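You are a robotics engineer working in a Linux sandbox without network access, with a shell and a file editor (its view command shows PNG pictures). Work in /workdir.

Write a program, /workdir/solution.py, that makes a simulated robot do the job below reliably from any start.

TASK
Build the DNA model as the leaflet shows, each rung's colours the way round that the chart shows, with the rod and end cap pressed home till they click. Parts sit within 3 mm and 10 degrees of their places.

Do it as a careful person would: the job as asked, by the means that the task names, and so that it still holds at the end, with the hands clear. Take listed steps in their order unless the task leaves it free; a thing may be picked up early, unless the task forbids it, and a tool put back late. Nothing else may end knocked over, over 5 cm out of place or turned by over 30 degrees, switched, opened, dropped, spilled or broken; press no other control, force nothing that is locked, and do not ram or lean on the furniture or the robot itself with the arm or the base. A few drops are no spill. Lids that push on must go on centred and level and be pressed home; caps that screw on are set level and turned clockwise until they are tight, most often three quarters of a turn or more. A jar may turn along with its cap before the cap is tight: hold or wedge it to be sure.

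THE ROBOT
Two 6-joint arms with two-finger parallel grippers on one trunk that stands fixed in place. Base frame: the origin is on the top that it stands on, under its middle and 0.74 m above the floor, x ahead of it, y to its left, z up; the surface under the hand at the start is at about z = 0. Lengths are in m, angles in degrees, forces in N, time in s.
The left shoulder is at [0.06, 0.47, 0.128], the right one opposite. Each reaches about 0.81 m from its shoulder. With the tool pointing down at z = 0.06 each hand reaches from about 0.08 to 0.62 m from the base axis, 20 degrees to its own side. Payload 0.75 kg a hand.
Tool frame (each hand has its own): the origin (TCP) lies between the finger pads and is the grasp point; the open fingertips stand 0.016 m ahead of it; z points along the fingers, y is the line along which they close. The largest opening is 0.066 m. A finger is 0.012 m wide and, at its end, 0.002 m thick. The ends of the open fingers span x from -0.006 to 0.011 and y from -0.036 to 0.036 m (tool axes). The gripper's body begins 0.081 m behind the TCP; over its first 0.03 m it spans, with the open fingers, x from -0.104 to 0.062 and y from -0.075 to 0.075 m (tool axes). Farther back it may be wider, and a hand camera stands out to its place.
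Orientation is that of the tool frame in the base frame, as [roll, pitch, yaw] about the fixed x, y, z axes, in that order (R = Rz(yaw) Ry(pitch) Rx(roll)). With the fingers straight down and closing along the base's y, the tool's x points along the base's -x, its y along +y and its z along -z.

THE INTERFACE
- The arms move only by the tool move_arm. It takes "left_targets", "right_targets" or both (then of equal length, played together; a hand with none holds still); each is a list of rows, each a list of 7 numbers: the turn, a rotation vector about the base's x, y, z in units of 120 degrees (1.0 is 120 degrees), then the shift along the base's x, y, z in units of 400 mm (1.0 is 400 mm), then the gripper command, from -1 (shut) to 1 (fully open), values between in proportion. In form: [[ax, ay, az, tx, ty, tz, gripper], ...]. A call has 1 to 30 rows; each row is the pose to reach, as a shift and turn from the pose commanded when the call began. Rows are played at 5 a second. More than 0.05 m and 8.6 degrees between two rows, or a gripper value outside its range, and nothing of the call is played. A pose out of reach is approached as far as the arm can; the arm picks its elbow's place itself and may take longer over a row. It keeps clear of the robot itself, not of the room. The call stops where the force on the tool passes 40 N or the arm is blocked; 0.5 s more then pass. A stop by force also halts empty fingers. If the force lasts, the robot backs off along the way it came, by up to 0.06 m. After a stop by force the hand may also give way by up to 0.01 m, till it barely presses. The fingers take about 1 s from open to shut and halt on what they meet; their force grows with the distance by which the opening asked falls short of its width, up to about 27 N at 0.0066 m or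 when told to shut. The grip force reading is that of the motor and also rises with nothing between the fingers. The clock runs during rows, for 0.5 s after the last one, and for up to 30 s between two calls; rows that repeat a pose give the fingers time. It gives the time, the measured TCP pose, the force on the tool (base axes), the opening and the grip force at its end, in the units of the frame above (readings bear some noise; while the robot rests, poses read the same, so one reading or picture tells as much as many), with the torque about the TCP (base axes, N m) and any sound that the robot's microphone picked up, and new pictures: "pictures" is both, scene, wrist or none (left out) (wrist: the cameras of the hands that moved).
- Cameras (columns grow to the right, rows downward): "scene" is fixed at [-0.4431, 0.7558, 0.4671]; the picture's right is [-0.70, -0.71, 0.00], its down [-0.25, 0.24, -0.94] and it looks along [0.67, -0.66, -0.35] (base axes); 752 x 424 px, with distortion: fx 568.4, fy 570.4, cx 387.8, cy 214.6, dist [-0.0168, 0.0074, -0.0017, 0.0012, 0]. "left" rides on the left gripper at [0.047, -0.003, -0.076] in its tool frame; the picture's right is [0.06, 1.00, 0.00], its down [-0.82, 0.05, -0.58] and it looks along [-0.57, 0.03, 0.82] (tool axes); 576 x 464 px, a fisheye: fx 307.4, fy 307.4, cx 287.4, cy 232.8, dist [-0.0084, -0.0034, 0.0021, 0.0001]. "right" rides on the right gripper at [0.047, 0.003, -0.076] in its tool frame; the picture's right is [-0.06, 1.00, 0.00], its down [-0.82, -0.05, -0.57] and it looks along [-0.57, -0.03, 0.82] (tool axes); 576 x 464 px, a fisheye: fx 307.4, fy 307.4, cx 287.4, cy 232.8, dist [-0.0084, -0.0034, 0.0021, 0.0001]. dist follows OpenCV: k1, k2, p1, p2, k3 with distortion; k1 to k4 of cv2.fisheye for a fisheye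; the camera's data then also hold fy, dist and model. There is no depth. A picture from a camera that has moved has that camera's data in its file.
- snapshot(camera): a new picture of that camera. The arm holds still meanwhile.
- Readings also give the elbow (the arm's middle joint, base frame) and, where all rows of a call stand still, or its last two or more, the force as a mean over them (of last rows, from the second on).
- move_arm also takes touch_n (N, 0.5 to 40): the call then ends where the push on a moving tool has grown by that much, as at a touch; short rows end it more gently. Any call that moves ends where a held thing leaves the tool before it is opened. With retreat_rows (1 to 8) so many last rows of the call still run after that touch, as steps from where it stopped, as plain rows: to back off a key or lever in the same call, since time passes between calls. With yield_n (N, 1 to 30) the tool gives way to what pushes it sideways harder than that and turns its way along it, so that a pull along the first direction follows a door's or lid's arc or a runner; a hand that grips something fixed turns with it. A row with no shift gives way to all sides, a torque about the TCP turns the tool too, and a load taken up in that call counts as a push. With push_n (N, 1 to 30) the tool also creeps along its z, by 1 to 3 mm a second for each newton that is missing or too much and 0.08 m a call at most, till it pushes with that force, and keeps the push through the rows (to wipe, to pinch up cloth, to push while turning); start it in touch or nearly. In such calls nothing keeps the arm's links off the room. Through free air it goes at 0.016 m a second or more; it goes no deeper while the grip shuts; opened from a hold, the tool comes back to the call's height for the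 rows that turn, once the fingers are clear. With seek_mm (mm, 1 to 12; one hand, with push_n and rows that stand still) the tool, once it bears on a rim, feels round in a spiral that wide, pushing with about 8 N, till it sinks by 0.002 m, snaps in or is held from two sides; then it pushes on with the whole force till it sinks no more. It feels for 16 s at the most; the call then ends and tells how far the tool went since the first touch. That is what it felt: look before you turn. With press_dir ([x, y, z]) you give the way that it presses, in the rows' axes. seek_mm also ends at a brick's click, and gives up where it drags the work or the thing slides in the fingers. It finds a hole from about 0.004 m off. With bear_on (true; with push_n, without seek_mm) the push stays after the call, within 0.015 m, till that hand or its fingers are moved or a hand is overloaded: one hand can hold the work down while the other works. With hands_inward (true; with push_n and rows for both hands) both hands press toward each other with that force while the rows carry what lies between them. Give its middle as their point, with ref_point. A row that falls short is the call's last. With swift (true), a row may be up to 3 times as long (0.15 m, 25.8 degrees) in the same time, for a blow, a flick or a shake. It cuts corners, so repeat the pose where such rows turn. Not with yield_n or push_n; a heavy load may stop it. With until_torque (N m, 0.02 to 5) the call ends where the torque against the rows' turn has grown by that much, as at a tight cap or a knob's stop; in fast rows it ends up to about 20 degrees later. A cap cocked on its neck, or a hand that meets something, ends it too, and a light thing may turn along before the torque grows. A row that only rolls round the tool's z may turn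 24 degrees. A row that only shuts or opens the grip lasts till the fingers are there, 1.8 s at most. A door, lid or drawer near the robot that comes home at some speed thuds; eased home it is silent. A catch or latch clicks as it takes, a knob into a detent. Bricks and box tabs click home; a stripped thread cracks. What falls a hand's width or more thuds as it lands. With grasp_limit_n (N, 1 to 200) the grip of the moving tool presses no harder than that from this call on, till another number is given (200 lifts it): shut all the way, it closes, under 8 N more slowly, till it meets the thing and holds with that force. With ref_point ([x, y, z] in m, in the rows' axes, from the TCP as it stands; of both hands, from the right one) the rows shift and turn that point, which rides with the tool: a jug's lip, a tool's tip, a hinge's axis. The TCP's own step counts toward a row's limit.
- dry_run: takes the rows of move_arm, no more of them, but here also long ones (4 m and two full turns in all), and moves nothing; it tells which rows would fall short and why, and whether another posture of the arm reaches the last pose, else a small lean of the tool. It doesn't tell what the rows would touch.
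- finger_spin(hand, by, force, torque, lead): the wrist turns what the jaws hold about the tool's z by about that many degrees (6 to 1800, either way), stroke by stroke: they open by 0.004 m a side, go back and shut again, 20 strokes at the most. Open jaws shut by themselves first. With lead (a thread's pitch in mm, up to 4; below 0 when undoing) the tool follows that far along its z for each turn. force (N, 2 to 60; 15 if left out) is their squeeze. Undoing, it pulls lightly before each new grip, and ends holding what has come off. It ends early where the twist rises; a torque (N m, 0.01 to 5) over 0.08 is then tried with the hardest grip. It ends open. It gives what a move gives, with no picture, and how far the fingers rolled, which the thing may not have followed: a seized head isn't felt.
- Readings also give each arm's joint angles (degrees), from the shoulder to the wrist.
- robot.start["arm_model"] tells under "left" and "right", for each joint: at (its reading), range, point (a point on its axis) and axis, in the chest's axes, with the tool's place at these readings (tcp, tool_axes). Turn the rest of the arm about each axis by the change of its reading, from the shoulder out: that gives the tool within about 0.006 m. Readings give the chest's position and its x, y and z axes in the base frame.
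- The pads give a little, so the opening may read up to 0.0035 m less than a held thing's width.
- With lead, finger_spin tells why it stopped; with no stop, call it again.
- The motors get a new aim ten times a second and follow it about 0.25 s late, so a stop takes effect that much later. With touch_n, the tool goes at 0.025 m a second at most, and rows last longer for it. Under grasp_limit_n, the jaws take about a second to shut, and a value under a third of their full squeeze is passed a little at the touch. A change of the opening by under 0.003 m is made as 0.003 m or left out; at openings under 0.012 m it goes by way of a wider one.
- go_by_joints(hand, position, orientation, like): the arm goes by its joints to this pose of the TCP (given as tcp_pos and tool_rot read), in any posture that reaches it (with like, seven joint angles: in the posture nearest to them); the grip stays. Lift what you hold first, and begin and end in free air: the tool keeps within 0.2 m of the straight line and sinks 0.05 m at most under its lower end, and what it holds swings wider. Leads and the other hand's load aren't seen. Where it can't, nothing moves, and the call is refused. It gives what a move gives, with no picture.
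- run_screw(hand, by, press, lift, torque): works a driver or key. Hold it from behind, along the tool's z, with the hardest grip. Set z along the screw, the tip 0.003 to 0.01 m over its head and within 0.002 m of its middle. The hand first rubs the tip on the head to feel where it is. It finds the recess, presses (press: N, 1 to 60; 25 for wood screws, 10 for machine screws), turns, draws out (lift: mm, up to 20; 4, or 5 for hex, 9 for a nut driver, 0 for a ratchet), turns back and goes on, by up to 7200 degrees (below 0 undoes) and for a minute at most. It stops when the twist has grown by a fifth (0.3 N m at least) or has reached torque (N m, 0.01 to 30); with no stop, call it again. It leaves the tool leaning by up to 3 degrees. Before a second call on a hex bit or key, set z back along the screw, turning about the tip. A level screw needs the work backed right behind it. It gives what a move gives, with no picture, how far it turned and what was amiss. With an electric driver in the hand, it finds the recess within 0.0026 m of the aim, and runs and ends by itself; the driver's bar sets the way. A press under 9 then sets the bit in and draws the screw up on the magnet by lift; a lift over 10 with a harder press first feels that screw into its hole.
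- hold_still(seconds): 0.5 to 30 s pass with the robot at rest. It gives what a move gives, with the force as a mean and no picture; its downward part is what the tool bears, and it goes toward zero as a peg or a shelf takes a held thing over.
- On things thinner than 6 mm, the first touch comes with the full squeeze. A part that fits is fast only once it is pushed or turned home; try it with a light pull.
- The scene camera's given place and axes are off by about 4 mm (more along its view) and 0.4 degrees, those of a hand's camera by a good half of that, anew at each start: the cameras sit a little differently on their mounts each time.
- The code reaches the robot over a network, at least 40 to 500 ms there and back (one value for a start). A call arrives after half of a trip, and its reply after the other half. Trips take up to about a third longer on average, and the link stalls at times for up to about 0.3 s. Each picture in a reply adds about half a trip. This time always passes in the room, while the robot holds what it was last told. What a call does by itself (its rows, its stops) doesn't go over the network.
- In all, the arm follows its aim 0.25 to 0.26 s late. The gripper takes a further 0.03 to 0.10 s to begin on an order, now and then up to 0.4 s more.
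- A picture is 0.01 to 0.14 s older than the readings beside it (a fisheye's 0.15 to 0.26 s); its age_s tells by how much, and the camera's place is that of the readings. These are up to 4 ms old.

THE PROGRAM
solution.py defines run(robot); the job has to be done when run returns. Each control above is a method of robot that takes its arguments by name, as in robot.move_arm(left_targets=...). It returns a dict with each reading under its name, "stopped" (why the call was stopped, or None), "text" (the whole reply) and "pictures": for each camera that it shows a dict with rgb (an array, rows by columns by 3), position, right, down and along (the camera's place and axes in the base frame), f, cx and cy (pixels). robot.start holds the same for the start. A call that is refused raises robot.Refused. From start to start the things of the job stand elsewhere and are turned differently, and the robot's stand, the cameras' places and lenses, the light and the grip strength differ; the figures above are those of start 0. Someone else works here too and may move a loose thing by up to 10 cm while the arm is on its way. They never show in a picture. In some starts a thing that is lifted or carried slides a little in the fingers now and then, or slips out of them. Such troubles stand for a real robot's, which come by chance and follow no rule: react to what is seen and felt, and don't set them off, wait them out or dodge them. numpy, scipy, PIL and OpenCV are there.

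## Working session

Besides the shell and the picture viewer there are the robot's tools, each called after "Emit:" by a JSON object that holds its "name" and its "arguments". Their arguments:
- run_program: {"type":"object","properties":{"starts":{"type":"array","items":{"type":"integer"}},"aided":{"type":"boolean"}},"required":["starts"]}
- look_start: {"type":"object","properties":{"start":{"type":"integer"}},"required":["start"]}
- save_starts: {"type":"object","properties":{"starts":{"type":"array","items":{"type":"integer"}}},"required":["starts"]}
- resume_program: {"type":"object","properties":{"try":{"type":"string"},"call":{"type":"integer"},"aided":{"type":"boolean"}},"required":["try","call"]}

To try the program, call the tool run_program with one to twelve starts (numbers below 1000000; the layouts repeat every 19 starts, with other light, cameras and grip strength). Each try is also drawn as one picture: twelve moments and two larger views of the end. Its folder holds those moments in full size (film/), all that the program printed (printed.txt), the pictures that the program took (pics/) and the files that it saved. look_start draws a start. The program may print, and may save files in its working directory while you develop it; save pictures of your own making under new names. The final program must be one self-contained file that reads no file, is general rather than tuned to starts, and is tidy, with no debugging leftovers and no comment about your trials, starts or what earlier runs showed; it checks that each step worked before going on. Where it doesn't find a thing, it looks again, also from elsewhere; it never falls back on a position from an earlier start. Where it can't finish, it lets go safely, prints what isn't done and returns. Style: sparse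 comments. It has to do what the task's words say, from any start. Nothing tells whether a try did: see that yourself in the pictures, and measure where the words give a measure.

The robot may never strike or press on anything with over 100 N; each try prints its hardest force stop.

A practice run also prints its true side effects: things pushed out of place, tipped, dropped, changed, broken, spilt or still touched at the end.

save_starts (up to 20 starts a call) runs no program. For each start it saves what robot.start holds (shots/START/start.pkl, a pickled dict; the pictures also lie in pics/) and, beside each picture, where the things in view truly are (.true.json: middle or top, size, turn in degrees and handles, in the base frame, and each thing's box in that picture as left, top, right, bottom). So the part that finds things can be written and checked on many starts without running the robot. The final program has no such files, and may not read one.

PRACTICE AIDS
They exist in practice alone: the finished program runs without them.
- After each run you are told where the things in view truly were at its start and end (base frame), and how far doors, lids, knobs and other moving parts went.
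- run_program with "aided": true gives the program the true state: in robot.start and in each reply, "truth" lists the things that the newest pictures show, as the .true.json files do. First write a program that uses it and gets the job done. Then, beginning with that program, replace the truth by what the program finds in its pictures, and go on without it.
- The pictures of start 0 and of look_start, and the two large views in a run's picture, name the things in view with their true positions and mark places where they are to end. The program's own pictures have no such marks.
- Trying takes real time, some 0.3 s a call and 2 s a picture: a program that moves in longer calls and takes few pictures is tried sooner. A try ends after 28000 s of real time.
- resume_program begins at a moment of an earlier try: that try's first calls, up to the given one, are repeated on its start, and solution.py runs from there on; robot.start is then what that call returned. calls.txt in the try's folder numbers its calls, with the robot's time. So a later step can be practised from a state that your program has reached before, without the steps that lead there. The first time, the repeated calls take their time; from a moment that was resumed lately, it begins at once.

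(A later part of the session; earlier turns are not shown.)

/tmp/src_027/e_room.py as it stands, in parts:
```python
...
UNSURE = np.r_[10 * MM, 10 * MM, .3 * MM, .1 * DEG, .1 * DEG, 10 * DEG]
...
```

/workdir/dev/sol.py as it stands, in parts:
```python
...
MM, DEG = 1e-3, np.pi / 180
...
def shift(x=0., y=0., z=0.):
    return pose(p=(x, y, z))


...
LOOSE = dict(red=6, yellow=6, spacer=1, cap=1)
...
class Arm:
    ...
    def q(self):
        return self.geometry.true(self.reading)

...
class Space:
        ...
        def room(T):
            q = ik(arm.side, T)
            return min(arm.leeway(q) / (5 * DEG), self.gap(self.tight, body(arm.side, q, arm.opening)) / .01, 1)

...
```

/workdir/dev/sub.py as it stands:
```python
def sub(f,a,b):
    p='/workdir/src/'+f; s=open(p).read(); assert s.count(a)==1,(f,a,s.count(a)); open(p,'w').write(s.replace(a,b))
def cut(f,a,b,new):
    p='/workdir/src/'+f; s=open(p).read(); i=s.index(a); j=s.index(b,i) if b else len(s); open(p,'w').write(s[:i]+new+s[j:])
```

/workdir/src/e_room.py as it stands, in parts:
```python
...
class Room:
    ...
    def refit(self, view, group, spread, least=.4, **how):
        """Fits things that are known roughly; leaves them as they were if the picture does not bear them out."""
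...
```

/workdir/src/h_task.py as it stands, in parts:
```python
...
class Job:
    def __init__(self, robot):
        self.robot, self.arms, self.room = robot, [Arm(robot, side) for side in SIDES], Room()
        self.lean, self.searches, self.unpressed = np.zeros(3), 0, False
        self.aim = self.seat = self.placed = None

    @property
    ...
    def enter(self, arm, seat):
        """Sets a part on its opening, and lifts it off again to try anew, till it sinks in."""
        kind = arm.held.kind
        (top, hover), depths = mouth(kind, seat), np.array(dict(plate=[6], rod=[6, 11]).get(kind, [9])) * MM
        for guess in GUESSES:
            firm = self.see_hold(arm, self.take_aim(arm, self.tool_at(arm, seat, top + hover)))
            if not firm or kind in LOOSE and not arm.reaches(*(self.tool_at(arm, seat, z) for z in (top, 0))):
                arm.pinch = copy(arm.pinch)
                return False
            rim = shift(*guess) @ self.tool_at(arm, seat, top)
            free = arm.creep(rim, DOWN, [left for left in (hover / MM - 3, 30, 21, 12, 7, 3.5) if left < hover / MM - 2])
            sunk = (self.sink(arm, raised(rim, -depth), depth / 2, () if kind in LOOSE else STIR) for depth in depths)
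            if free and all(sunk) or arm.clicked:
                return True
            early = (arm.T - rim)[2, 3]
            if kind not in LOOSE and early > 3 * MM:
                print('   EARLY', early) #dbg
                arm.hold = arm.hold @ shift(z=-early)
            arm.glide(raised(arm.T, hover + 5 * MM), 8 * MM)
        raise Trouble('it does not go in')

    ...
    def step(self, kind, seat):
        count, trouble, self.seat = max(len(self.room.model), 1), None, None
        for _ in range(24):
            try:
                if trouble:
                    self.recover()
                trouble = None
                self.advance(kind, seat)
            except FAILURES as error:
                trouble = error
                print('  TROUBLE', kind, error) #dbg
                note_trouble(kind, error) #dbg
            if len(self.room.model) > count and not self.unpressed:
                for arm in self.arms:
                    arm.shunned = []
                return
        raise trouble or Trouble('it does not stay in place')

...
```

```bash
cd /workdir/dev && python3 - <<'E'
from sub import *
sub('h_task.py', "np.array(dict(plate=[6], rod=[6, 11]).get(kind, [9])) * MM", "[9 * MM] if kind in LOOSE else [6 * MM, 11 * MM]")
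sub('h_task.py', "rim = shift(*guess) @", "rim = shift(*guess + self.nudge) @")
sub('h_task.py', "            self.placed = None\n            return arm.glide", "            self.placed, self.nudge = None, self.nudge + due[:3, 0] * off[4] * 8 * MM\n            return arm.glide")
sub('h_task.py', "        count, trouble, self.seat = max(len(self.room.model), 1), None, None\n", "        count, trouble, self.seat, self.nudge = max(len(self.room.model), 1), None, None, 0\n")
sub('h_task.py', "self.lean, self.searches, self.unpressed = np.zeros(3), 0, False", "self.lean, self.nudge, self.searches, self.unpressed = np.zeros(3), 0, 0, False")
E
cd ..; for f in runs/0[45]*_start*/log.txt; do grep "fit holder" $f | sed -n 2p | awk '{printf "%s/%s ",$5,$6}'; done; python3 -c "
import cv2,numpy as np
a=[cv2.resize(cv2.imread('/workdir/runs/052_start98/ov%03d_v.jpg'%n),None,fx=.75,fy=.75,interpolation=cv2.INTER_AREA) for n in (76,106)]
cv2.imwrite('/workdir/pics/q.png',np.hstack(a))"
```

```text
0.62/89 0.62/56 0.56/101 0.49/93 0.51/87 0.88/151 0.46/89 0.48/91 0.78/136 0.64/115 0.53/101 0.38/69 0.70/119 0.51/48 0.95/139 0.70/204 0.78/212 0.60/81 0.75/214 0.20/33 0.72/176 0.38/61 0.04/5 0.22/36 0.79/184 0.94/163 0.38/58 0.51/83 0.58/93 0.50/146 0.40/63 0.67/125 0.66/95 0.75/125 0.61/105 0.67/110 0.57/73 0.57/97 0.81/138 0.50/45 0.52/100 0.73/71 0.49/87 0.50/98 0.43/79 0.64/118 0.60/115 0.59/127 0.47/82 0.67/97 0.49/90 0.51/92 0.73/82 0.48/77 0.55/95 0.86/149 0.50/99 0.44/37 0.48/76 0.80/144 0.47/94 0.57/50 0.60/114 0.77/134 0.53/85 0.83/142 0.62/105 0.59/105 0.26/59 0.64/87 
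```

View /workdir/pics/q.png

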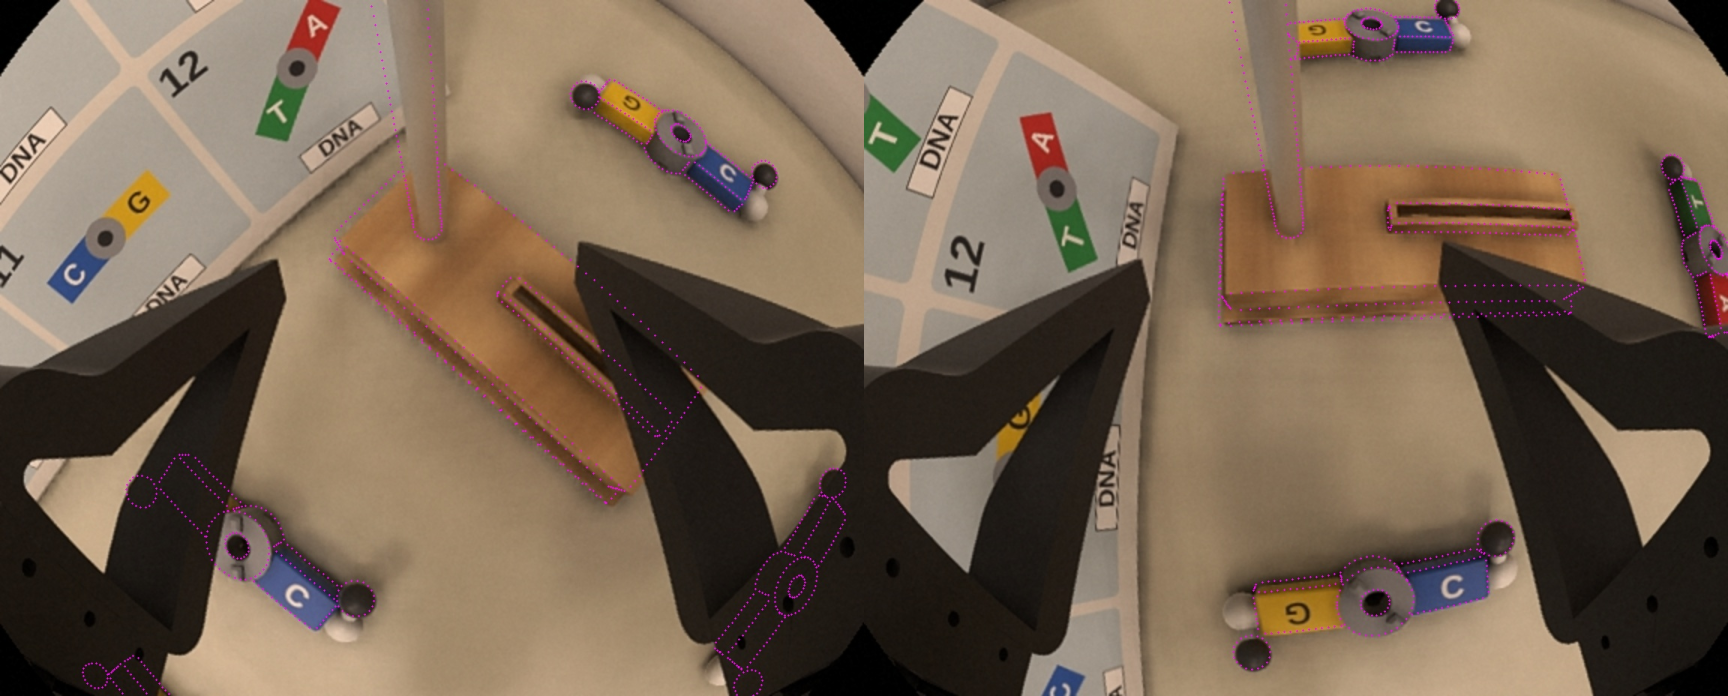

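```bash
cd /workdir; ls; ls dev; wc -l src/*.py; grep -n "def confirm" -A40 src/e_room.py
```

```text
bak
dev
pics
runs
shots
solution.py
src
start0
arm1.py
ba0.py
ba1.py
base0.py
build.sh
cam.py
chk.py
exp1.py
exp2.py
final.sh
kfit.py
kin.py
lay.py
mk.sh
ov.py
probe.py
probe2.py
probe3.py
probe_drop.py
probe_giveup.py
probe_plate.py
probe_regrip.py
probe_slip.py
probe_turn.py
q.py
rec.py
shares.py
sol.py
st.py
sub.py
sv.py
t_aim.py
t_cal.py
t_dyn.py
t_dyn2.py
t_dyn3.py
t_face.py
t_fall.py
t_footaim.py
t_locate.py
t_plan.py
t_plate.py
t_rand.py
t_reach.py
t_settle.py
t_shape.py
t_spot.py
t_stuck.py
t_teeth.py
t_top.py
t_turn.py
t_twist.py
t_wall.py
tail.py
util.py
vis.py
  188 src/a_geom.py
  172 src/b_parts.py
  328 src/c_vision.py
  143 src/d_calib.py
  184 src/e_room.py
  168 src/f_arm.py
  294 src/g_plan.py
  469 src/h_task.py
 1946 total
146:    def confirm(self, view, part):
147-        """Finds a part from close by. A loose one that is not there is forgotten."""
148-        if part in self.stored:
149-            return self.refit(view, self.stored, UNSURE, .3)
150-        if tilt(part.T) > 50 * DEG:
151-            seen = not view.lacks(part)
152-        else:
153-            seen = self.refit(view, [part], UNSURE, .2) and view.bears_out(part)
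154-        if tilt(part.T) > 1: show(view, part, 0, 0, part.T) #dbg
155-        print('   MARKS', part.kind, [view.share(*m) for m in part.marks()]) #dbg
156-        if not seen:
157-            self.things.remove(part)
158-        return part in self.things
159-
160-    def update(self, view):
161-        """Forgets loose parts that have gone, and notes those that are new or have moved."""
162-        gone = [t for t in self.about() if norm(t.p - view.eye) < .45 and view.lacks(t)]
163-        self.things = [t for t in self.things if t not in gone]
164-        missing = [kind for kind in LOOSE if sum(t.kind == kind and not t.fallen for t in self.things) < LOOSE[kind]]
165-        for thing, _, _ in view.spot(missing):
166-            same = [t for t in self.about() if t.kind == thing.kind and norm(t.middle - thing.middle) < 22 * MM]
167-            others = [t for t in self.things if t not in same and t.kind != 'foot']
168-            screens = others if thing.kind in ROUND else self.model[1:] + self.stored
169-            near = self.table[cell(thing.p)] and norm(thing.p - view.eye) <= .48
170-            if not near or view.hides(screens, move(thing.T, SPAN / 3)):
171-                continue
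172-            if any(t.askew and not t.fallen or alike(thing, t, 5 * MM, 5 * DEG) for t in same):
173-                continue
174-            thing.fallen = same[0].fallen if same else thing.kind in missing
175-            if thing.fallen:
176-                real = not any(map(thing.overlaps, others))
177-            else:
178-                share, count = fit([view], [thing], others + self.model[:1], UNSURE, (6, 3, 2))
179-                real = share > .6 and count > 20
180-            if real: print('   new' if not same else '   moved', thing.kind, thing.p.round(3), thing.fallen) #dbg
181-            if real and same:
182-                same[0].move_to(thing.T)
183-            elif real:
184-                self.things.append(thing)
```

```bash
cd /workdir; cat src/h_task.py
```

```text
# ---------------------------------------------------------------- the job

# Places of the left tool for looking round: x, y, z, heading, pitch, camera up. The right one's are mirrored.
PARK = (.3, .42, .32, 0, 90, False)
SURVEY = [(.4, .42, .32, 0, 90, False), (.4, .2, .31, 0, 90, False), (.26, .16, .31, 0, 95, False),
          (.24, .42, .32, 0, 95, False), (.17, .25, .31, -20, 100, False), (.27, .07, .29, -70, 70, False),
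          (.3, .04, .29, -100, 50, True), (.3, .04, .16, -100, 50, True), (.27, .06, .16, -25, 55, True),
          (.27, .06, .29, -25, 50, True)]
HOMEWARD = (.27, .12, .3, 0, 90, False)

STEPS = ([(kind, ON_FOOT[kind]) for kind in ('plate', 'rod', 'spacer')]
         + [(kind, turn(a * DEG) @ shift(z=FIRST_RUNG + k * RISE)) for k, (kind, a) in enumerate(CHART)]
         + [('cap', ON_FOOT['cap'])])

# How far a part may shift (mm) and turn (degrees) in the fingers.
IN_HAND = dict(red=(4, 1, 4, 1, 8, 4), yellow=(4, 1, 4, 1, 8, 4), spacer=(4, 1, 4, .5, 1, 1), cap=(4, 1, 4, .5, 1, 1),
               plate=(2, .2, 2, .2, 4, .2), rod=(2, 1, .5, 2, 8, 1))
ON_ROD = np.r_[1 * MM, 1 * MM, 4 * MM, 2 * DEG, 2 * DEG, 10 * DEG]
IN_SLOT = np.r_[2 * MM, 1 * MM, 4 * MM, 4 * DEG, 6 * DEG, 1 * DEG]
# How else a part may have come to sit on the model.
AMISS = dict.fromkeys(PAIRS, [turn(s * a * DEG) for a in (12, 24, 36, 54, 72, 90) for s in (1, -1)]) | dict(
    plate=[shift(z=4 * MM) @ pose(rx(a * DEG)) @ shift(z=-4 * MM) for a in (7, -7)]
    + [shift(s * 1.5 * MM, 0, 5 * MM) @ pose(ry(-s * 8.5 * DEG) @ rx(a * DEG)) for s in (1, -1) for a in (7, -7)])
GUESSES = [np.zeros(3)] * 2 + [CIRCLE[6 * k % 16] * (1.2 + .15 * k) * MM for k in range(14)]
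FINGERTIP = np.array([-2.7, 0, 16]) * MM
HOVER, STIR = 26 * MM, (1.5, 2.5, 3.5)


def station(arm, x, y, z, heading, pitch, camera_up):
    s = SIDES[arm.side]
    return hand(heading * s * DEG, pitch * DEG, (x, y * s, z), camera_up)


def mouth(kind, seat):
    """How far above its seat a part first meets the model, and how far above that it is clear of it."""
    return dict(plate=21 * MM, rod=30 * MM).get(kind, ROD_TOP) - seat[2, 3], HOVER + 18 * MM * (kind == 'rod')


class Job:
    def __init__(self, robot):
        self.robot, self.arms, self.room = robot, [Arm(robot, side) for side in SIDES], Room()
        self.lean, self.nudge, self.searches, self.unpressed = np.zeros(3), 0, 0, False
        self.aim = self.seat = self.placed = None

    @property
    def foot(self):
        return self.room.model[0]

    def survey(self):
        """Looks over the table with both hands, calibrates them by what they see, and maps the things."""
        room, views = Room(), []
        for arm in self.arms:
            inward = .2 * (shoulder(arm.side) - arm.T[:3, 3])
            arm.glide(shift(*inward[:2], .32 - arm.T[2, 3]) @ arm.T, 30 * MM)
        for arm in self.arms:
            arm.swing(ik(arm.side, station(arm, *PARK)))
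        for arm in self.arms:
            for place in SURVEY + [HOMEWARD, PARK]:
                arm.swing(ik(arm.side, station(arm, *place)))
                views += [arm.look()] if place in SURVEY else []
            find_mount(views[-len(SURVEY):][:5])
        room.things = calibrate_roughly(views)
        room.find_ground(views)
        for arm in self.arms:
            arm.wall = room.wall
        room.things = [t for t in room.things if room.table[cell(t.p)]]
        for kind in ('foot', 'holder'):
            room.locate(kind, views)
        calibrate_finely(views, room.things)
        for view in views:
            view.prepare()
            room.update(view)
        self.room = room

    def search(self):
        """Looks over the table again with the empty hands, each time from other places."""
        room, views = self.room, []
        self.searches += 1
        aside = shift(*CIRCLE[5 * self.searches % 16] * .03 + (0, 0, .02))
        for arm in (arm for arm in self.arms if not arm.held):
            arm.width = OPEN
            for T in Space(room).usable(arm, [aside @ station(arm, *place) for place in SURVEY[:6]]):
                self.travel(arm, T)
                views.append(arm.look())
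        room.locate('foot', views)
        if len(room.model) < 3:
            room.locate('holder', views)
        for view in views:
            room.update(view)
        print('  SEARCH', sorted((t.kind, *t.p[:2].round(2).tolist()) for t in room.of(*LOOSE))) #dbg

    def park(self, arm):
        place = station(arm, *PARK)
        if arm.held:
            places = [pose(rz(a) @ arm.T[:3, :3], place[:3, 3]) for a in np.arange(0, 360, 15) * DEG]
            places.sort(key=lambda T: span(ik(arm.side, T), arm.q))
            place = (Space(self.room, [arm.held]).usable(arm, places) + [place])[0]
        if norm((arm.T - place)[:3, 3]) > .03:
            self.follow(arm, place)

    def travel(self, arm, goal):
        for other in self.arms:
            if other is not arm:
                self.park(other)
        self.follow(arm, goal)

    def follow(self, arm, goal):
        way = Space(self.room, [arm.held]).route(arm, goal)
        if span(arm.q, way[0]) > 1 * MM:
            arm.glide(fk(arm.side, way[0]), 25 * MM)
        for q in way[1:]:
            arm.swing(q)
        if span(way[-1], ik(arm.side, goal)) > 1 * MM:
            arm.glide(goal, 25 * MM)

    def examine(self, part):
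        """Looks at a fallen part from several sides to find how it rests."""
        space, views = Space(self.room), []
        poses = [hand(heading * DEG, pitch * DEG, part.middle) @ shift(z=-back * MM)
                 for pitch, back in ((112, 75), (50, 75), (90, 140)) for heading in (0, 180, 90, 270)]
        arm = max(self.arms, key=lambda arm: len(space.usable(arm, poses)))
        arm.width = OPEN
        for T in space.usable(arm, poses)[:4]:
            with suppress(Trouble):
                self.travel(arm, T)
                views.append(arm.look())
                self.room.update(views[-1])
                show(views[-1], part, 0, 0, part.T) #dbg
            if part not in self.room.things:
                return
        twins = [t for t in self.room.of(part.kind) if t is not part and norm(t.middle - part.middle) < 25 * MM]
        self.room.things, part.fallen = [t for t in self.room.things if t not in twins], False
        if not settle(views, part, self.room.things):
            self.room.things.remove(part)

    def inspect(self, arm, part, grip):
        """Looks at a part from close by. Tells whether it lies as the plan assumed."""
        room, assumed = self.room, part.T
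        arm.width = OPEN
        self.travel(arm, part.T @ grip.T @ BACK)
        view = arm.look()
        room.update(view)
        if part not in room.things:
            return False
        if not room.confirm(view, part):
            raise Trouble('it is not where it was')
        if part.kind == 'spacer' and tilt(part.T) < 50 * DEG and not find_teeth(view, part, room.things):
            raise Trouble('its teeth do not show')
        far, turned = apart(assumed, part.T)
        return far < 15 * MM and turned < 8 * DEG and arm.reaches(part.T @ grip.T)

    @staticmethod
    def close_on(arm, part, grip):
        tool = part.T @ grip.T
        arm.width, arm.pinch = grip.gape, grip
        for _ in range(3):
            free = arm.creep(tool, tool[:3, 2], (16, 9, 4, 0))
            if not free or apart(arm.T, tool)[0] < 2.5 * MM:
                break
        if free:
            arm.grip(0)
        print('   opening', arm.opening, (untwist(inv(grip.T) @ inv(part.T) @ arm.T) / np.r_[[MM] * 3, [DEG] * 3]).round(1)) #dbg
        if not grip.fits(arm.opening):
            arm.let_go()
            arm.glide(tool @ BACK)
            raise Trouble('the grip missed')
        x, _, z, _, pivot, _ = untwist(inv(arm.T) @ tool)
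        part.T = arm.T @ twist((x, 0, z, 0, pivot, 0)) @ inv(grip.T)
        arm.take(part)

    def pick(self, arm, part, grip):
        self.close_on(arm, part, grip)
        if part in self.room.stored:
            self.room.stored.remove(part)
            arm.glide(raised(arm.T, 45 * MM), 5 * MM)

    def lay(self, arm, place):
        part, tool = arm.held, place @ inv(arm.hold)
        self.travel(arm, raised(tool, 30 * MM))
        arm.creep(tool, DOWN, (14, 6, 0))
        arm.let_go()
        part.T, part.laid = on_table(part.T @ shift(*MIDDLE)), place[:3, 2]
        part.fallen = tilt(place) > 1 * DEG or arm.pinch in TURNING.get(part.kind, ())
        arm.glide(arm.T @ BACK)

    def tool_at(self, arm, seat, height):
        """The tool's pose with its part at some height over the seat, following the rod's lean."""
        return shift(*self.lean * (seat[2, 3] + height) / ROD_TOP) @ raised(self.foot.T @ seat, height) @ inv(arm.hold)

    def see_model(self, view):
        put(self.room.model, on_table(self.foot.T))
        return self.room.refit(view, self.room.model, STANDING, .3)

    def take_aim(self, arm, over):
        """Looks from behind and beside a pose over the model, and finds the foot or the rod's top. Gives the view."""
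        room, back, aside = self.room, -unit(over[:3, 0] * (1, 1, 0)), over[:3, 1]
        if aside @ (self.foot.p - over[:3, 3]) < -.02:
            aside = -aside
        poses = [shift(*b * back + a * aside) @ over for b in (.04, .018) for a in (.028, -.028)]
        cargo = [arm.held] if arm.held else []
        for T in Space(room, cargo).usable(arm, poses)[:2]:
            self.travel(arm, T)
            view = arm.look()
            lean = find_top(view, self.foot.p + (0, 0, ROD_TOP), cargo) if len(room.model) > 2 else None
            self.lean = np.zeros(3) if lean is None else lean
            if lean is not None or self.see_model(view):
                return view
        raise Trouble('the model is not where it was')

    def see_hold(self, arm, view):
        """Finds the part in the fingers. Tells whether it is still held well enough to be fitted."""
        part = arm.held
        frame = pose(part.T[:3, :3] @ rz(np.arctan2(*arm.pinch.T[1::-1, 1]) - np.pi / 2), move(arm.T, PINCH))
        spread = np.repeat((MM, DEG), 3) * IN_HAND[part.kind]
        seen = self.room.refit(view, [part], spread, reaches=(12, 8, 5, 3, 2), frame=frame)
        arm.take(part)
        slid = untwist(inv(arm.hold @ arm.pinch.T @ shift(*PINCH)) @ shift(*PINCH))
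        print('   HOLD', part.kind, seen, (slid / np.r_[[MM] * 3, [DEG] * 3]).round(1)) #dbg
        return part.kind not in LOOSE or seen and norm(slid[:3]) < 5.5 * MM and abs(slid[4]) < 8 * DEG

    @staticmethod
    def sink(arm, target, slack, radii):
        """Lowers a part to a pose, stirring it in ever wider circles if it catches. Tells whether it got there."""
        arm.glide(target, 2.5 * MM, free=False)
        for radius in radii:
            if (arm.T - target)[2, 3] > slack:
                print('   stir', radius, ((arm.T - target)[:3, 3] / MM).round(1)) #dbg
                arm.play([ik(arm.side, shift(*p) @ target) for p in CIRCLE * radius * MM], free=False)
        print('   SINK', arm.held.kind, ((arm.T - target)[:3, 3] / MM).round(1)) #dbg
        return (arm.T - target)[2, 3] < slack

    def enter(self, arm, seat):
        """Sets a part on its opening, and lifts it off again to try anew, till it sinks in."""
        kind = arm.held.kind
        (top, hover), depths = mouth(kind, seat), [9 * MM] if kind in LOOSE else [6 * MM, 11 * MM]
        for guess in GUESSES:
            firm = self.see_hold(arm, self.take_aim(arm, self.tool_at(arm, seat, top + hover)))
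            if not firm or kind in LOOSE and not arm.reaches(*(self.tool_at(arm, seat, z) for z in (top, 0))):
                arm.pinch = copy(arm.pinch)
                return False
            rim = shift(*guess + self.nudge) @ self.tool_at(arm, seat, top)
            free = arm.creep(rim, DOWN, [left for left in (hover / MM - 3, 30, 21, 12, 7, 3.5) if left < hover / MM - 2])
            sunk = (self.sink(arm, raised(rim, -depth), depth / 2, () if kind in LOOSE else STIR) for depth in depths)
            if free and all(sunk) or arm.clicked:
                return True
            early = (arm.T - rim)[2, 3]
            if kind not in LOOSE and early > 3 * MM:
                print('   EARLY', early) #dbg
                arm.hold = arm.hold @ shift(z=-early)
            arm.glide(raised(arm.T, hover + 5 * MM), 8 * MM)
        raise Trouble('it does not go in')

    def lower(self, arm, seat):
        """Brings a part down to its seat, and presses it home if it is one that clicks."""
        kind, height = arm.held.kind, (arm.held.T - self.foot.T @ seat)[2, 3]
        for left in np.linspace(height, 8 * MM, int(height / .07) + 2)[1:] if height > 14 * MM else ():
            if arm.glide(self.tool_at(arm, seat, left), 6 * MM)[2] < -12 * MM:
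                return
        self.sink(arm, self.tool_at(arm, seat, -2 * MM), 4 * MM, STIR if kind == 'plate' else ())
        if kind in CLICKING and not arm.clicked:
            arm.press(PINCH, 24, (10 if kind == 'rod' else 3) * MM)

    def release(self, arm, seat):
        self.placed = arm, arm.held, seat
        with suppress(Trouble):
            self.lower(arm, seat)
        arm.let_go()
        arm.glide(arm.T @ BACK)

    def see_seat(self, view, part, due):
        """Finds a part that has been let go on the model. Tells whether it is there."""
        others, trials = [t for t in self.room.things if t is not part], []
        for way in [UPRIGHT] + AMISS.get(part.kind, []):
            part.T = due @ way
            share = fit([view], [part], others, IN_SLOT if part.kind == 'plate' else ON_ROD)[0]
            trials.append((view.mismatch(others + [part], due[:3, 3], .06), part.T))
            show(view, part, share, 0, due) #dbg
            if share > .6 and part.kind in PAIRS:
                break
        mismatch, part.T = min(trials, key=lambda trial: trial[0])
        print('   THERE', part.kind, round(mismatch, 3), round(view.mismatch(others, due[:3, 3], .06), 3)) #dbg
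        return mismatch < view.mismatch(others, due[:3, 3], .06)

    def change_grip(self, part, seat):
        """Chooses a grip with which a part on the model can be turned into its seat. Tells whether there is one."""
        space = Space(self.room, [part] + self.room.model[2:3])
        way = join(*(space.options(self.arms, part.kind, T, FITTING[part.kind], 10 * MM) for T in (part.T, self.foot.T @ seat)))
        if way:
            _, arm, arm.pinch, _, place = way
            self.placed = arm, part, pose(rz(yaw(inv(self.foot.T) @ place)), seat[:3, 3])
        print('   REGRIP', way and (way[0] / DEG, arm.side, arm.pinch.name)) #dbg
        return way is not None

    def look_on(self, arm, part, due):
        """Looks at a part that was let go; at the plate from a side, as one of its ends may have stayed up."""
        sides = [due @ hand(heading * DEG, pitch * DEG, (0, 0, 17 * MM), pitch < 60) @ shift(z=-75 * MM)
                 for pitch in (70, 45, 85) for heading in (90, 70, 110, 270, 250, 290) if part.kind == 'plate']
        stand = (Space(self.room).usable(arm, sides) if sides else []) + [due @ arm.pinch.T @ BACK]
        if sides or apart(arm.T, stand[0])[0] > .03:
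            self.travel(arm, stand[0])
        return arm.look()

    def verify(self, arm, part, seat):
        """Accepts the part that was let go on the model if it is in its seat, and else takes it again."""
        room, view = self.room, self.look_on(arm, part, self.foot.T @ seat)
        if not self.see_model(view):
            raise Trouble('the model is not where it was')
        due = self.foot.T @ seat
        if not self.see_seat(view, part, due) and not (part.kind in CLICKING and arm.clicked):
            self.placed = None
            room.things.remove(part)
            raise Trouble('it is not on the model')
        if part.kind == 'spacer':
            find_teeth(view, part, room.things)
        off = untwist(inv(due) @ part.T)
        print('   CHECK', part.kind, (off / np.r_[[MM] * 3, [DEG] * 3]).round(1), arm.clicked) #dbg
        down = abs(off[2]) < 2.4 * MM and np.abs(off[4:]).max() < 15 * DEG
        sits = part.kind in CLICKING or down and np.abs(off[4:]).max() < 8 * DEG
        exact = sits and (part.kind not in PAIRS or abs(off[5]) < 5 * DEG)
        reached = arm.reaches(part.T @ arm.pinch.T, part.T @ arm.pinch.T @ BACK)
        if not exact and not reached and self.change_grip(part, seat):
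            return
        if exact or sits and not reached:
            part.T, self.placed = due, None
            self.unpressed = part.kind in CLICKING and not arm.clicked
            room.model.append(part)
            return
        if not reached:
            raise Trouble('it sits askew and out of reach')
        if part.kind == 'plate':
            self.travel(arm, part.T @ arm.pinch.T @ BACK)
            self.close_on(arm, part, arm.pinch)
            self.placed, self.nudge = None, self.nudge + due[:3, 0] * off[4] * 8 * MM
            return arm.glide(raised(arm.T, HOVER), 5 * MM)
        arm.glide(part.T @ arm.pinch.T @ BACK)
        self.close_on(arm, part, arm.pinch)
        if not down:
            with suppress(Trouble):
                arm.glide(raised(arm.T, 3 * MM))
                arm.glide(self.tool_at(arm, seat, 7 * MM))
        self.release(arm, seat)

    def push_home(self, part):
        """Presses on a part's top with the shut fingers till it clicks."""
        space, top = Space(self.room), move(part.T, (0, 0, part.shape[-1][1][2]))
        ways = [(arm, hand(heading * DEG, pitch * DEG, top) @ shift(*-FINGERTIP))
                for arm in self.arms for heading in range(0, 360, 15) for pitch in (85, 70, 55)]
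        arm, T = max(ways, key=lambda way: space.ease(way[0], raised(way[1], 5 * MM), 0, HOVER) - way[1][2, 2] * 5 * DEG)
        arm.width, arm.clicked = 0, False
        for _ in range(3):
            if part.kind == 'rod':
                self.take_aim(arm, raised(T, HOVER))
            else:
                self.travel(arm, raised(T, HOVER))
            arm.creep(shift(*self.lean) @ T, DOWN, (HOVER / MM - 3, 13, 8, 4, 1))
            arm.press(FINGERTIP, 33, 9 * MM)
            arm.glide(raised(arm.T, HOVER + 5 * MM), 8 * MM)
            if arm.clicked:
                self.unpressed = False
                return
        raise Trouble('it does not click')

    def advance(self, kind, seat):
        """Makes the next move towards a step."""
        if not self.room.things:
            self.survey()
        if not self.room.model:
            raise Trouble('the foot is not in sight')
        if self.unpressed:
            return self.push_home(self.room.model[-1])
        if self.placed:
            return self.verify(*self.placed)
        for part in self.room.of(*LOOSE):
            if part.fallen and part in self.room.things and not any(arm.held for arm in self.arms):
                self.examine(part)
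        part, arm, grip, part.T, place, last = plan(self.room, self.arms, kind, self.foot.T @ seat, sum(mouth(kind, seat)))
        print('  move', kind, arm.side, grip.name, part.p.round(3), place[:3, 3].round(3), last) #dbg
        if not arm.held:
            self.aim = arm, part.T @ grip.T
            if not self.inspect(arm, part, grip):
                return
            self.pick(arm, part, grip)
        self.aim = arm, place @ grip.T
        if not last:
            return self.lay(arm, place)
        self.seat, arm.clicked = pose(rz(yaw(inv(self.foot.T) @ place)), seat[:3, 3]), False
        if self.enter(arm, self.seat):
            self.release(arm, self.seat)

    def recover(self):
        """After a failed move: shuns its posture, feels what the hands still hold, and looks round."""
        if self.aim:
            arm, T = self.aim
            arm.shunned.append(ik(arm.side, T))
        self.aim, stored, reply = None, self.room.stored, self.robot.hold_still(seconds=1)
        for arm in self.arms:
            arm.note(reply)
            if arm.held and not arm.pinch.fits(arm.opening):
                print('  LOST', arm.held.kind, arm.held.p.round(3), arm.opening) #dbg
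                part, arm.held = arm.held, None
                if self.seat is not None and norm(part.p[:2] - (self.foot.T @ self.seat)[:2, 3]) < 15 * MM:
                    self.placed, part.T = (arm, part, self.seat), self.foot.T @ self.seat
                elif part.kind in IN_HOLDER and norm((part.T - stored[0].T @ IN_HOLDER[part.kind])[:2, 3]) < 30 * MM:
                    part.T = stored[0].T @ IN_HOLDER[part.kind]
                    stored.append(part)
                else:
                    self.room.things.remove(part)
        if self.room.things:
            self.search()
        for part in self.room.about():
            part.fallen |= part.askew

    def step(self, kind, seat):
        count, trouble, self.seat, self.nudge = max(len(self.room.model), 1), None, None, 0
        for _ in range(24):
            try:
                if trouble:
                    self.recover()
                trouble = None
                self.advance(kind, seat)
            except FAILURES as error:
                trouble = error
                print('  TROUBLE', kind, error) #dbg
                note_trouble(kind, error) #dbg
            if len(self.room.model) > count and not self.unpressed:
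                for arm in self.arms:
                    arm.shunned = []
                return
        raise trouble or Trouble('it does not stay in place')

    def withdraw(self):
        """Lays down what the hands still hold, and takes them clear."""
        for arm in self.arms:
            with suppress(*FAILURES):
                if arm.held and not self.placed:
                    way = set_down(self.room, Space(self.room, [arm.held]), arm.held, in_hand(arm))
                    if way:
                        self.lay(arm, way[-1])
            with suppress(*FAILURES):
                if arm.held:
                    height = move(arm.held.T, points_of(arm.held.kind))[:, 2].min()
                    arm.creep(raised(arm.T, -height), DOWN, np.arange(height / MM, 0, -5))
            with suppress(*FAILURES):
                if arm.held:
                    arm.let_go()
                    arm.glide(arm.T @ BACK)
        for arm in self.arms:
            with suppress(*FAILURES):
                self.park(arm)

    def build(self):
        if not self.room.things: self.survey() #dbg
        for k, (kind, seat) in enumerate(STEPS):
            if k < len(self.room.model) - 1: continue #dbg
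            checkpoint(self) #dbg
            try:
                self.step(kind, seat)
            except FAILURES as error:
                left = [f'{kind} rung' if kind in PAIRS else kind for kind, _ in STEPS[k:]]
                print(f'Stopped at the {left[0]}: {error}. Not fitted: {", ".join(left)}.')
                break
        self.withdraw()
        checkpoint(self) #dbg


def run(robot):
    Job(robot).build()
```

```bash
cd /workdir; sed -n 1,146p src/e_room.py; cat dev/mk.sh dev/final.sh; cat dev/chk.py
```

```text
# ---------------------------------------------------------------- the map of the table

CELL, CORNER, CELLS = 4 * MM, np.array([-.3, -.8]), (300, 400)
GRID = np.dstack([*(np.indices(CELLS) * CELL + CORNER[:, None, None]), np.zeros(CELLS)])


def cell(P):
    index = np.clip(np.rint((P[..., :2] - CORNER) / CELL).astype(int), 0, np.array(CELLS) - 1)
    return index[..., 0], index[..., 1]


def disc(radius):
    return cv2.getStructuringElement(cv2.MORPH_ELLIPSE, (2 * round(radius / CELL) + 1,) * 2)


def mosaic(views, colour, z):
    """Seen from above: how often each cell shows a colour at height z."""
    total, weight = np.zeros(CELLS), np.zeros(CELLS)
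    for view in views:
        P = GRID + (0, 0, z)
        uv = view.project(P)
        w = unit(view.eye - P)[..., 2] ** 8
        total += w * view.sample(view.masks[colour], uv)
        weight += w * view.sample(view.free, uv)
    return total / (weight + 1e-9)


def find_wall(views):
    """The y of the wall on the right, which meets the table in a dark crease."""
    P, creases = np.mgrid[.15:.46:.012, -.76:-.52:CELL, :1].transpose(1, 2, 3, 0)[:, :, 0], 0
    for view in views:
        light = np.log(view.sample(view.rgb, view.project(P)).sum(2) + 1)
        dip = np.clip(ndimage.gaussian_filter1d(light, 1.5, order=2), -.01, .01)
        creases += (dip * ndimage.minimum_filter1d(view.shows(P), 9)).sum(0)
    return P[0, creases.argmax() if creases.max() > .2 else 0, 1] + CELL


def relief(things):
    heights, tops = np.zeros(CELLS, np.float32), []
    for thing in things:
        for form, size, _ in thing.shape:
            if form == 'box':
                P = size.reshape(2, 3)[np.array(list(np.ndindex(2, 2, 2))), range(3)]
            elif form == 'ball':
                P = size[:3] + size[3] * (CIRCLE - DOWN) @ thing.T[:3, :3]
            else:
                P = np.vstack([size[0] * CIRCLE + (0, 0, z) for z in size[1:]])
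            tops.append(move(thing.T, P))
    for P in sorted(tops, key=lambda P: P[:, 2].max()):
        cv2.fillConvexPoly(heights, cv2.convexHull(np.array(cell(P), np.int32).T[:, ::-1].copy()), float(P[:, 2].max()))
    return heights


def robot_relief():
    """The arms' bases, and the mast that leans back from the origin."""
    x, y = GRID[..., 0], GRID[..., 1]
    bases, mast = np.hypot(x - .06, np.abs(y) - .47), np.hypot(x, y)
    parts = ((bases < .11, .02), (bases < .068, .085), (bases < .046, .17), (mast < .053, .045), (mast < .046, .07),
             (mast < .035, .105), ((np.abs(y) < .022) & (x < .02), .1 + 3 * (.02 - x)))
    return np.max([where * height for where, height in parts], 0).astype(np.float32)


def keep_turn(group, before):
    """Takes back a small turn on the spot of a model with rungs, as that comes from their play and not from the foot."""
    far, turned = apart(before, group[0].T)
    if any(t.kind in PAIRS for t in group[1:]) and far < 8 * MM and turned < 12 * DEG:
        put(group, pose(before[:3, :3], group[0].p))


class Room:
    """What is known of the table and the things on it."""

    def __init__(self):
        self.things, self.model, self.stored, self.wall = [], [], [], -1
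        self.table, self.fixed = np.ones(CELLS, bool), np.zeros(CELLS, np.float32)

    def of(self, *kinds):
        return [t for t in self.things if t.kind in kinds and t not in self.model]

    def about(self):
        """The loose parts that lie about."""
        return [t for t in self.of(*LOOSE) if t.middle[2] < 35 * MM]

    def find_ground(self, views):
        """Finds the bare table, and from it the boards that lean behind it and the wall."""
        x, y = GRID[..., 0], GRID[..., 1]
        bare = cv2.morphologyEx(np.uint8(mosaic(views, 'bare', 0) > .5), cv2.MORPH_OPEN, disc(8 * MM))
        bare[(x < .38) & (cv2.dilate(relief(self.things), disc(12 * MM)) > 0)] = 1
        bare = cv2.morphologyEx(bare, cv2.MORPH_CLOSE, disc(40 * MM))
        labels = ndimage.label(bare)[0]
        self.table = ndimage.binary_fill_holes(labels == np.bincount(labels[labels > 0]).argmax())
        edge = ndimage.minimum_filter1d(np.where(~self.table & (x > .38), x, 1).min(0), 7)
        self.fixed = np.clip(1.4 * (x - edge + CELL), 0, .27).astype(np.float32)
        self.wall = find_wall(view for view in views if view.eye[1] < -.1)
        self.fixed[y < self.wall - CELL] = 1
        print('wall', self.wall) #dbg
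        self.fixed = np.maximum(self.fixed, robot_relief())

    def heights(self, margin, skip=()):
        return cv2.dilate(np.maximum(self.fixed, relief(t for t in self.things if t not in skip)), disc(margin))

    def locate(self, kind, views):
        """Finds the foot or the holder by its colour, and carries along what stands in it."""
        colour, z, half, group = dict(foot=('foot', 8 * MM, (75 * MM, 55 * MM), self.model),
                                      holder=('wood', 18 * MM, (73 * MM, 28 * MM), self.stored))[kind]
        own, bare = np.float32(mosaic(views, colour, z) * self.table), np.float32(mosaic(views, 'bare', z))
        offsets, best = np.mgrid[-28:29, -28:29].transpose(1, 2, 0) * CELL, (0, None)
        for a in np.arange(0, 180, 3) * DEG:
            beyond = (np.abs(offsets @ rz(a)[:2, :2]) - half).max(-1)
            inside, around = np.float32(beyond < 0), np.float32((beyond >= 0) & (beyond < 12 * MM))
            score = (cv2.filter2D(own, -1, inside - around) + cv2.filter2D(bare, -1, .3 * around - inside)) / inside.sum()
            if score.max() > best[0]:
                best = score.max(), pose(rz(a), GRID[np.unravel_index(score.argmax(), CELLS)])
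        print('locate', kind, round(float(best[0]), 2)) #dbg
        if best[0] < .3:
            return
        known = bool(group)
        if not known:
            group += [Thing(kind, best[1])] + [Thing(k, best[1] @ T) for k, T in IN_HOLDER.items() if kind == 'holder']
            self.things += group
        rim = move(best[1], CIRCLE * (*half, 0))
        near = sorted(views, key=lambda v: norm(v.eye - best[1][:3, 3]) - v.shows(rim).mean())[:6]
        before, trials, slot = group[0].T, [], move(dict(foot=ON_FOOT, holder=IN_HOLDER)[kind]['plate'], MIDDLE)
        for T in (best[1], best[1] @ turn(np.pi)):
            put(group, T)
            share, count = fit(near, group, self.things, UNSURE, (8, 5, 3, 2))
            unlike = sum(view.mismatch(self.things, move(T, slot * (s, s, 1)), .025) for view in near for s in (1, -1))
            trials.append((share + np.log(count + 1) - unlike - .05 * known * apart(before, T)[1], share, group[0].T))
        print('  ways', np.round([t[:2] for t in trials], 2).tolist()) #dbg
        _, share, T = max(trials, key=lambda trial: trial[0])
        put(group, on_table(T if share > .4 else before))
        keep_turn(group, before)

    def refit(self, view, group, spread, least=.4, **how):
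        """Fits things that are known roughly; leaves them as they were if the picture does not bear them out."""
        before = group[0].T
        share, count = fit([view], group, self.things, spread, **how)
        show(view, group[0], share, count, before) #dbg
        keep_turn(group, before)
        if share < least or count < 8:
            put(group, before)
        return share >= least and count >= 8

    def confirm(self, view, part):
#!/bin/bash
# usage: mk.sh STOP [RESUME_FILE] ; builds the development solution
cd /workdir; dev/build.sh
{ cat dev/sol.py dev/tail.py; [ -f dev/extra.py ] && cat dev/extra.py; echo "STOP, RESUME, STATES = ${1:-99}, '${2:+/workdir/runs/$2}', True"; } > solution.py
python -c "import ast;ast.parse(open('/workdir/solution.py').read())"
#!/bin/bash
cd /workdir; cat src/[a-z]_*.py | grep -v '#dbg$' > solution.py
python -c "import ast;ast.parse(open('/workdir/solution.py').read())"
"""Summarises runs: end state against the goal, troubles, contacts."""
import glob,re,sys
WANT=[0,216,72,288,324,180,216,72,108,144,0,36]; KIND='red red yel yel yel red yel red red yel yel red'.split()
for f in sorted(glob.glob('/workdir/runs/%s_start*/log.txt'%sys.argv[1]),key=lambda f:int(f.split('start')[1].split('/')[0])):
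    L=open(f).read().split('\n'); run=f.split('/')[-2]
    tr=[l for l in L if l.startswith(('TRUE','END'))]
    feet={l.split('|')[0].split('foot')[1].strip() for l in tr if 'foot' in l}
    items={}
    for l in tr[-6:]:
        for m in re.finditer(r'(\w+):z(\d+),a(\d+),t(\d+),d(\d+)',l):
            k=m[1]; z=int(m[2]); items[k if k not in('red','yel') else round((z-46)/16)]=(k,z,int(m[3]),int(m[4]),int(m[5]))
    bad=[]; worst=0
    for i in range(12):
        t=items.get(i)
        if not t: bad.append('no%d'%i); continue
        e=abs((t[2]-WANT[i]+180)%360-180); worst=max(worst,e)
        if t[0]!=KIND[i] or e>6 or abs(t[1]-46-16*i)>1 or t[3]>3: bad.append(t)
    print(run,'L%d'%(int(run.split('start')[1])%19),'worst',worst,bad,[items.get(k) for k in('nam','bla','cen','end','ora') if k in items],'feet',len(feet) if len(feet)<2 else sorted(feet),
          'stirs',sum('stir' in l for l in L),'regrips',sum('CHECK' in l for l in L)-16,'moves',sum('  move ' in l for l in L),[l.strip()[:70] for l in L if 'TROUBLE' in l or 'leant' in l or 'LOST' in l])
```

```bash
cd /workdir/dev; python3 - <<'E'
from sub import *
sub('e_room.py',"return self.refit(view, self.stored, UNSURE, .3)","return self.refit(view, self.stored, UNSURE, .18)")
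E
cd ..; dev/mk.sh 99; grep -n "UNSURE, .18" solution.py
```

```text
980:            return self.refit(view, self.stored, UNSURE, .18)
```

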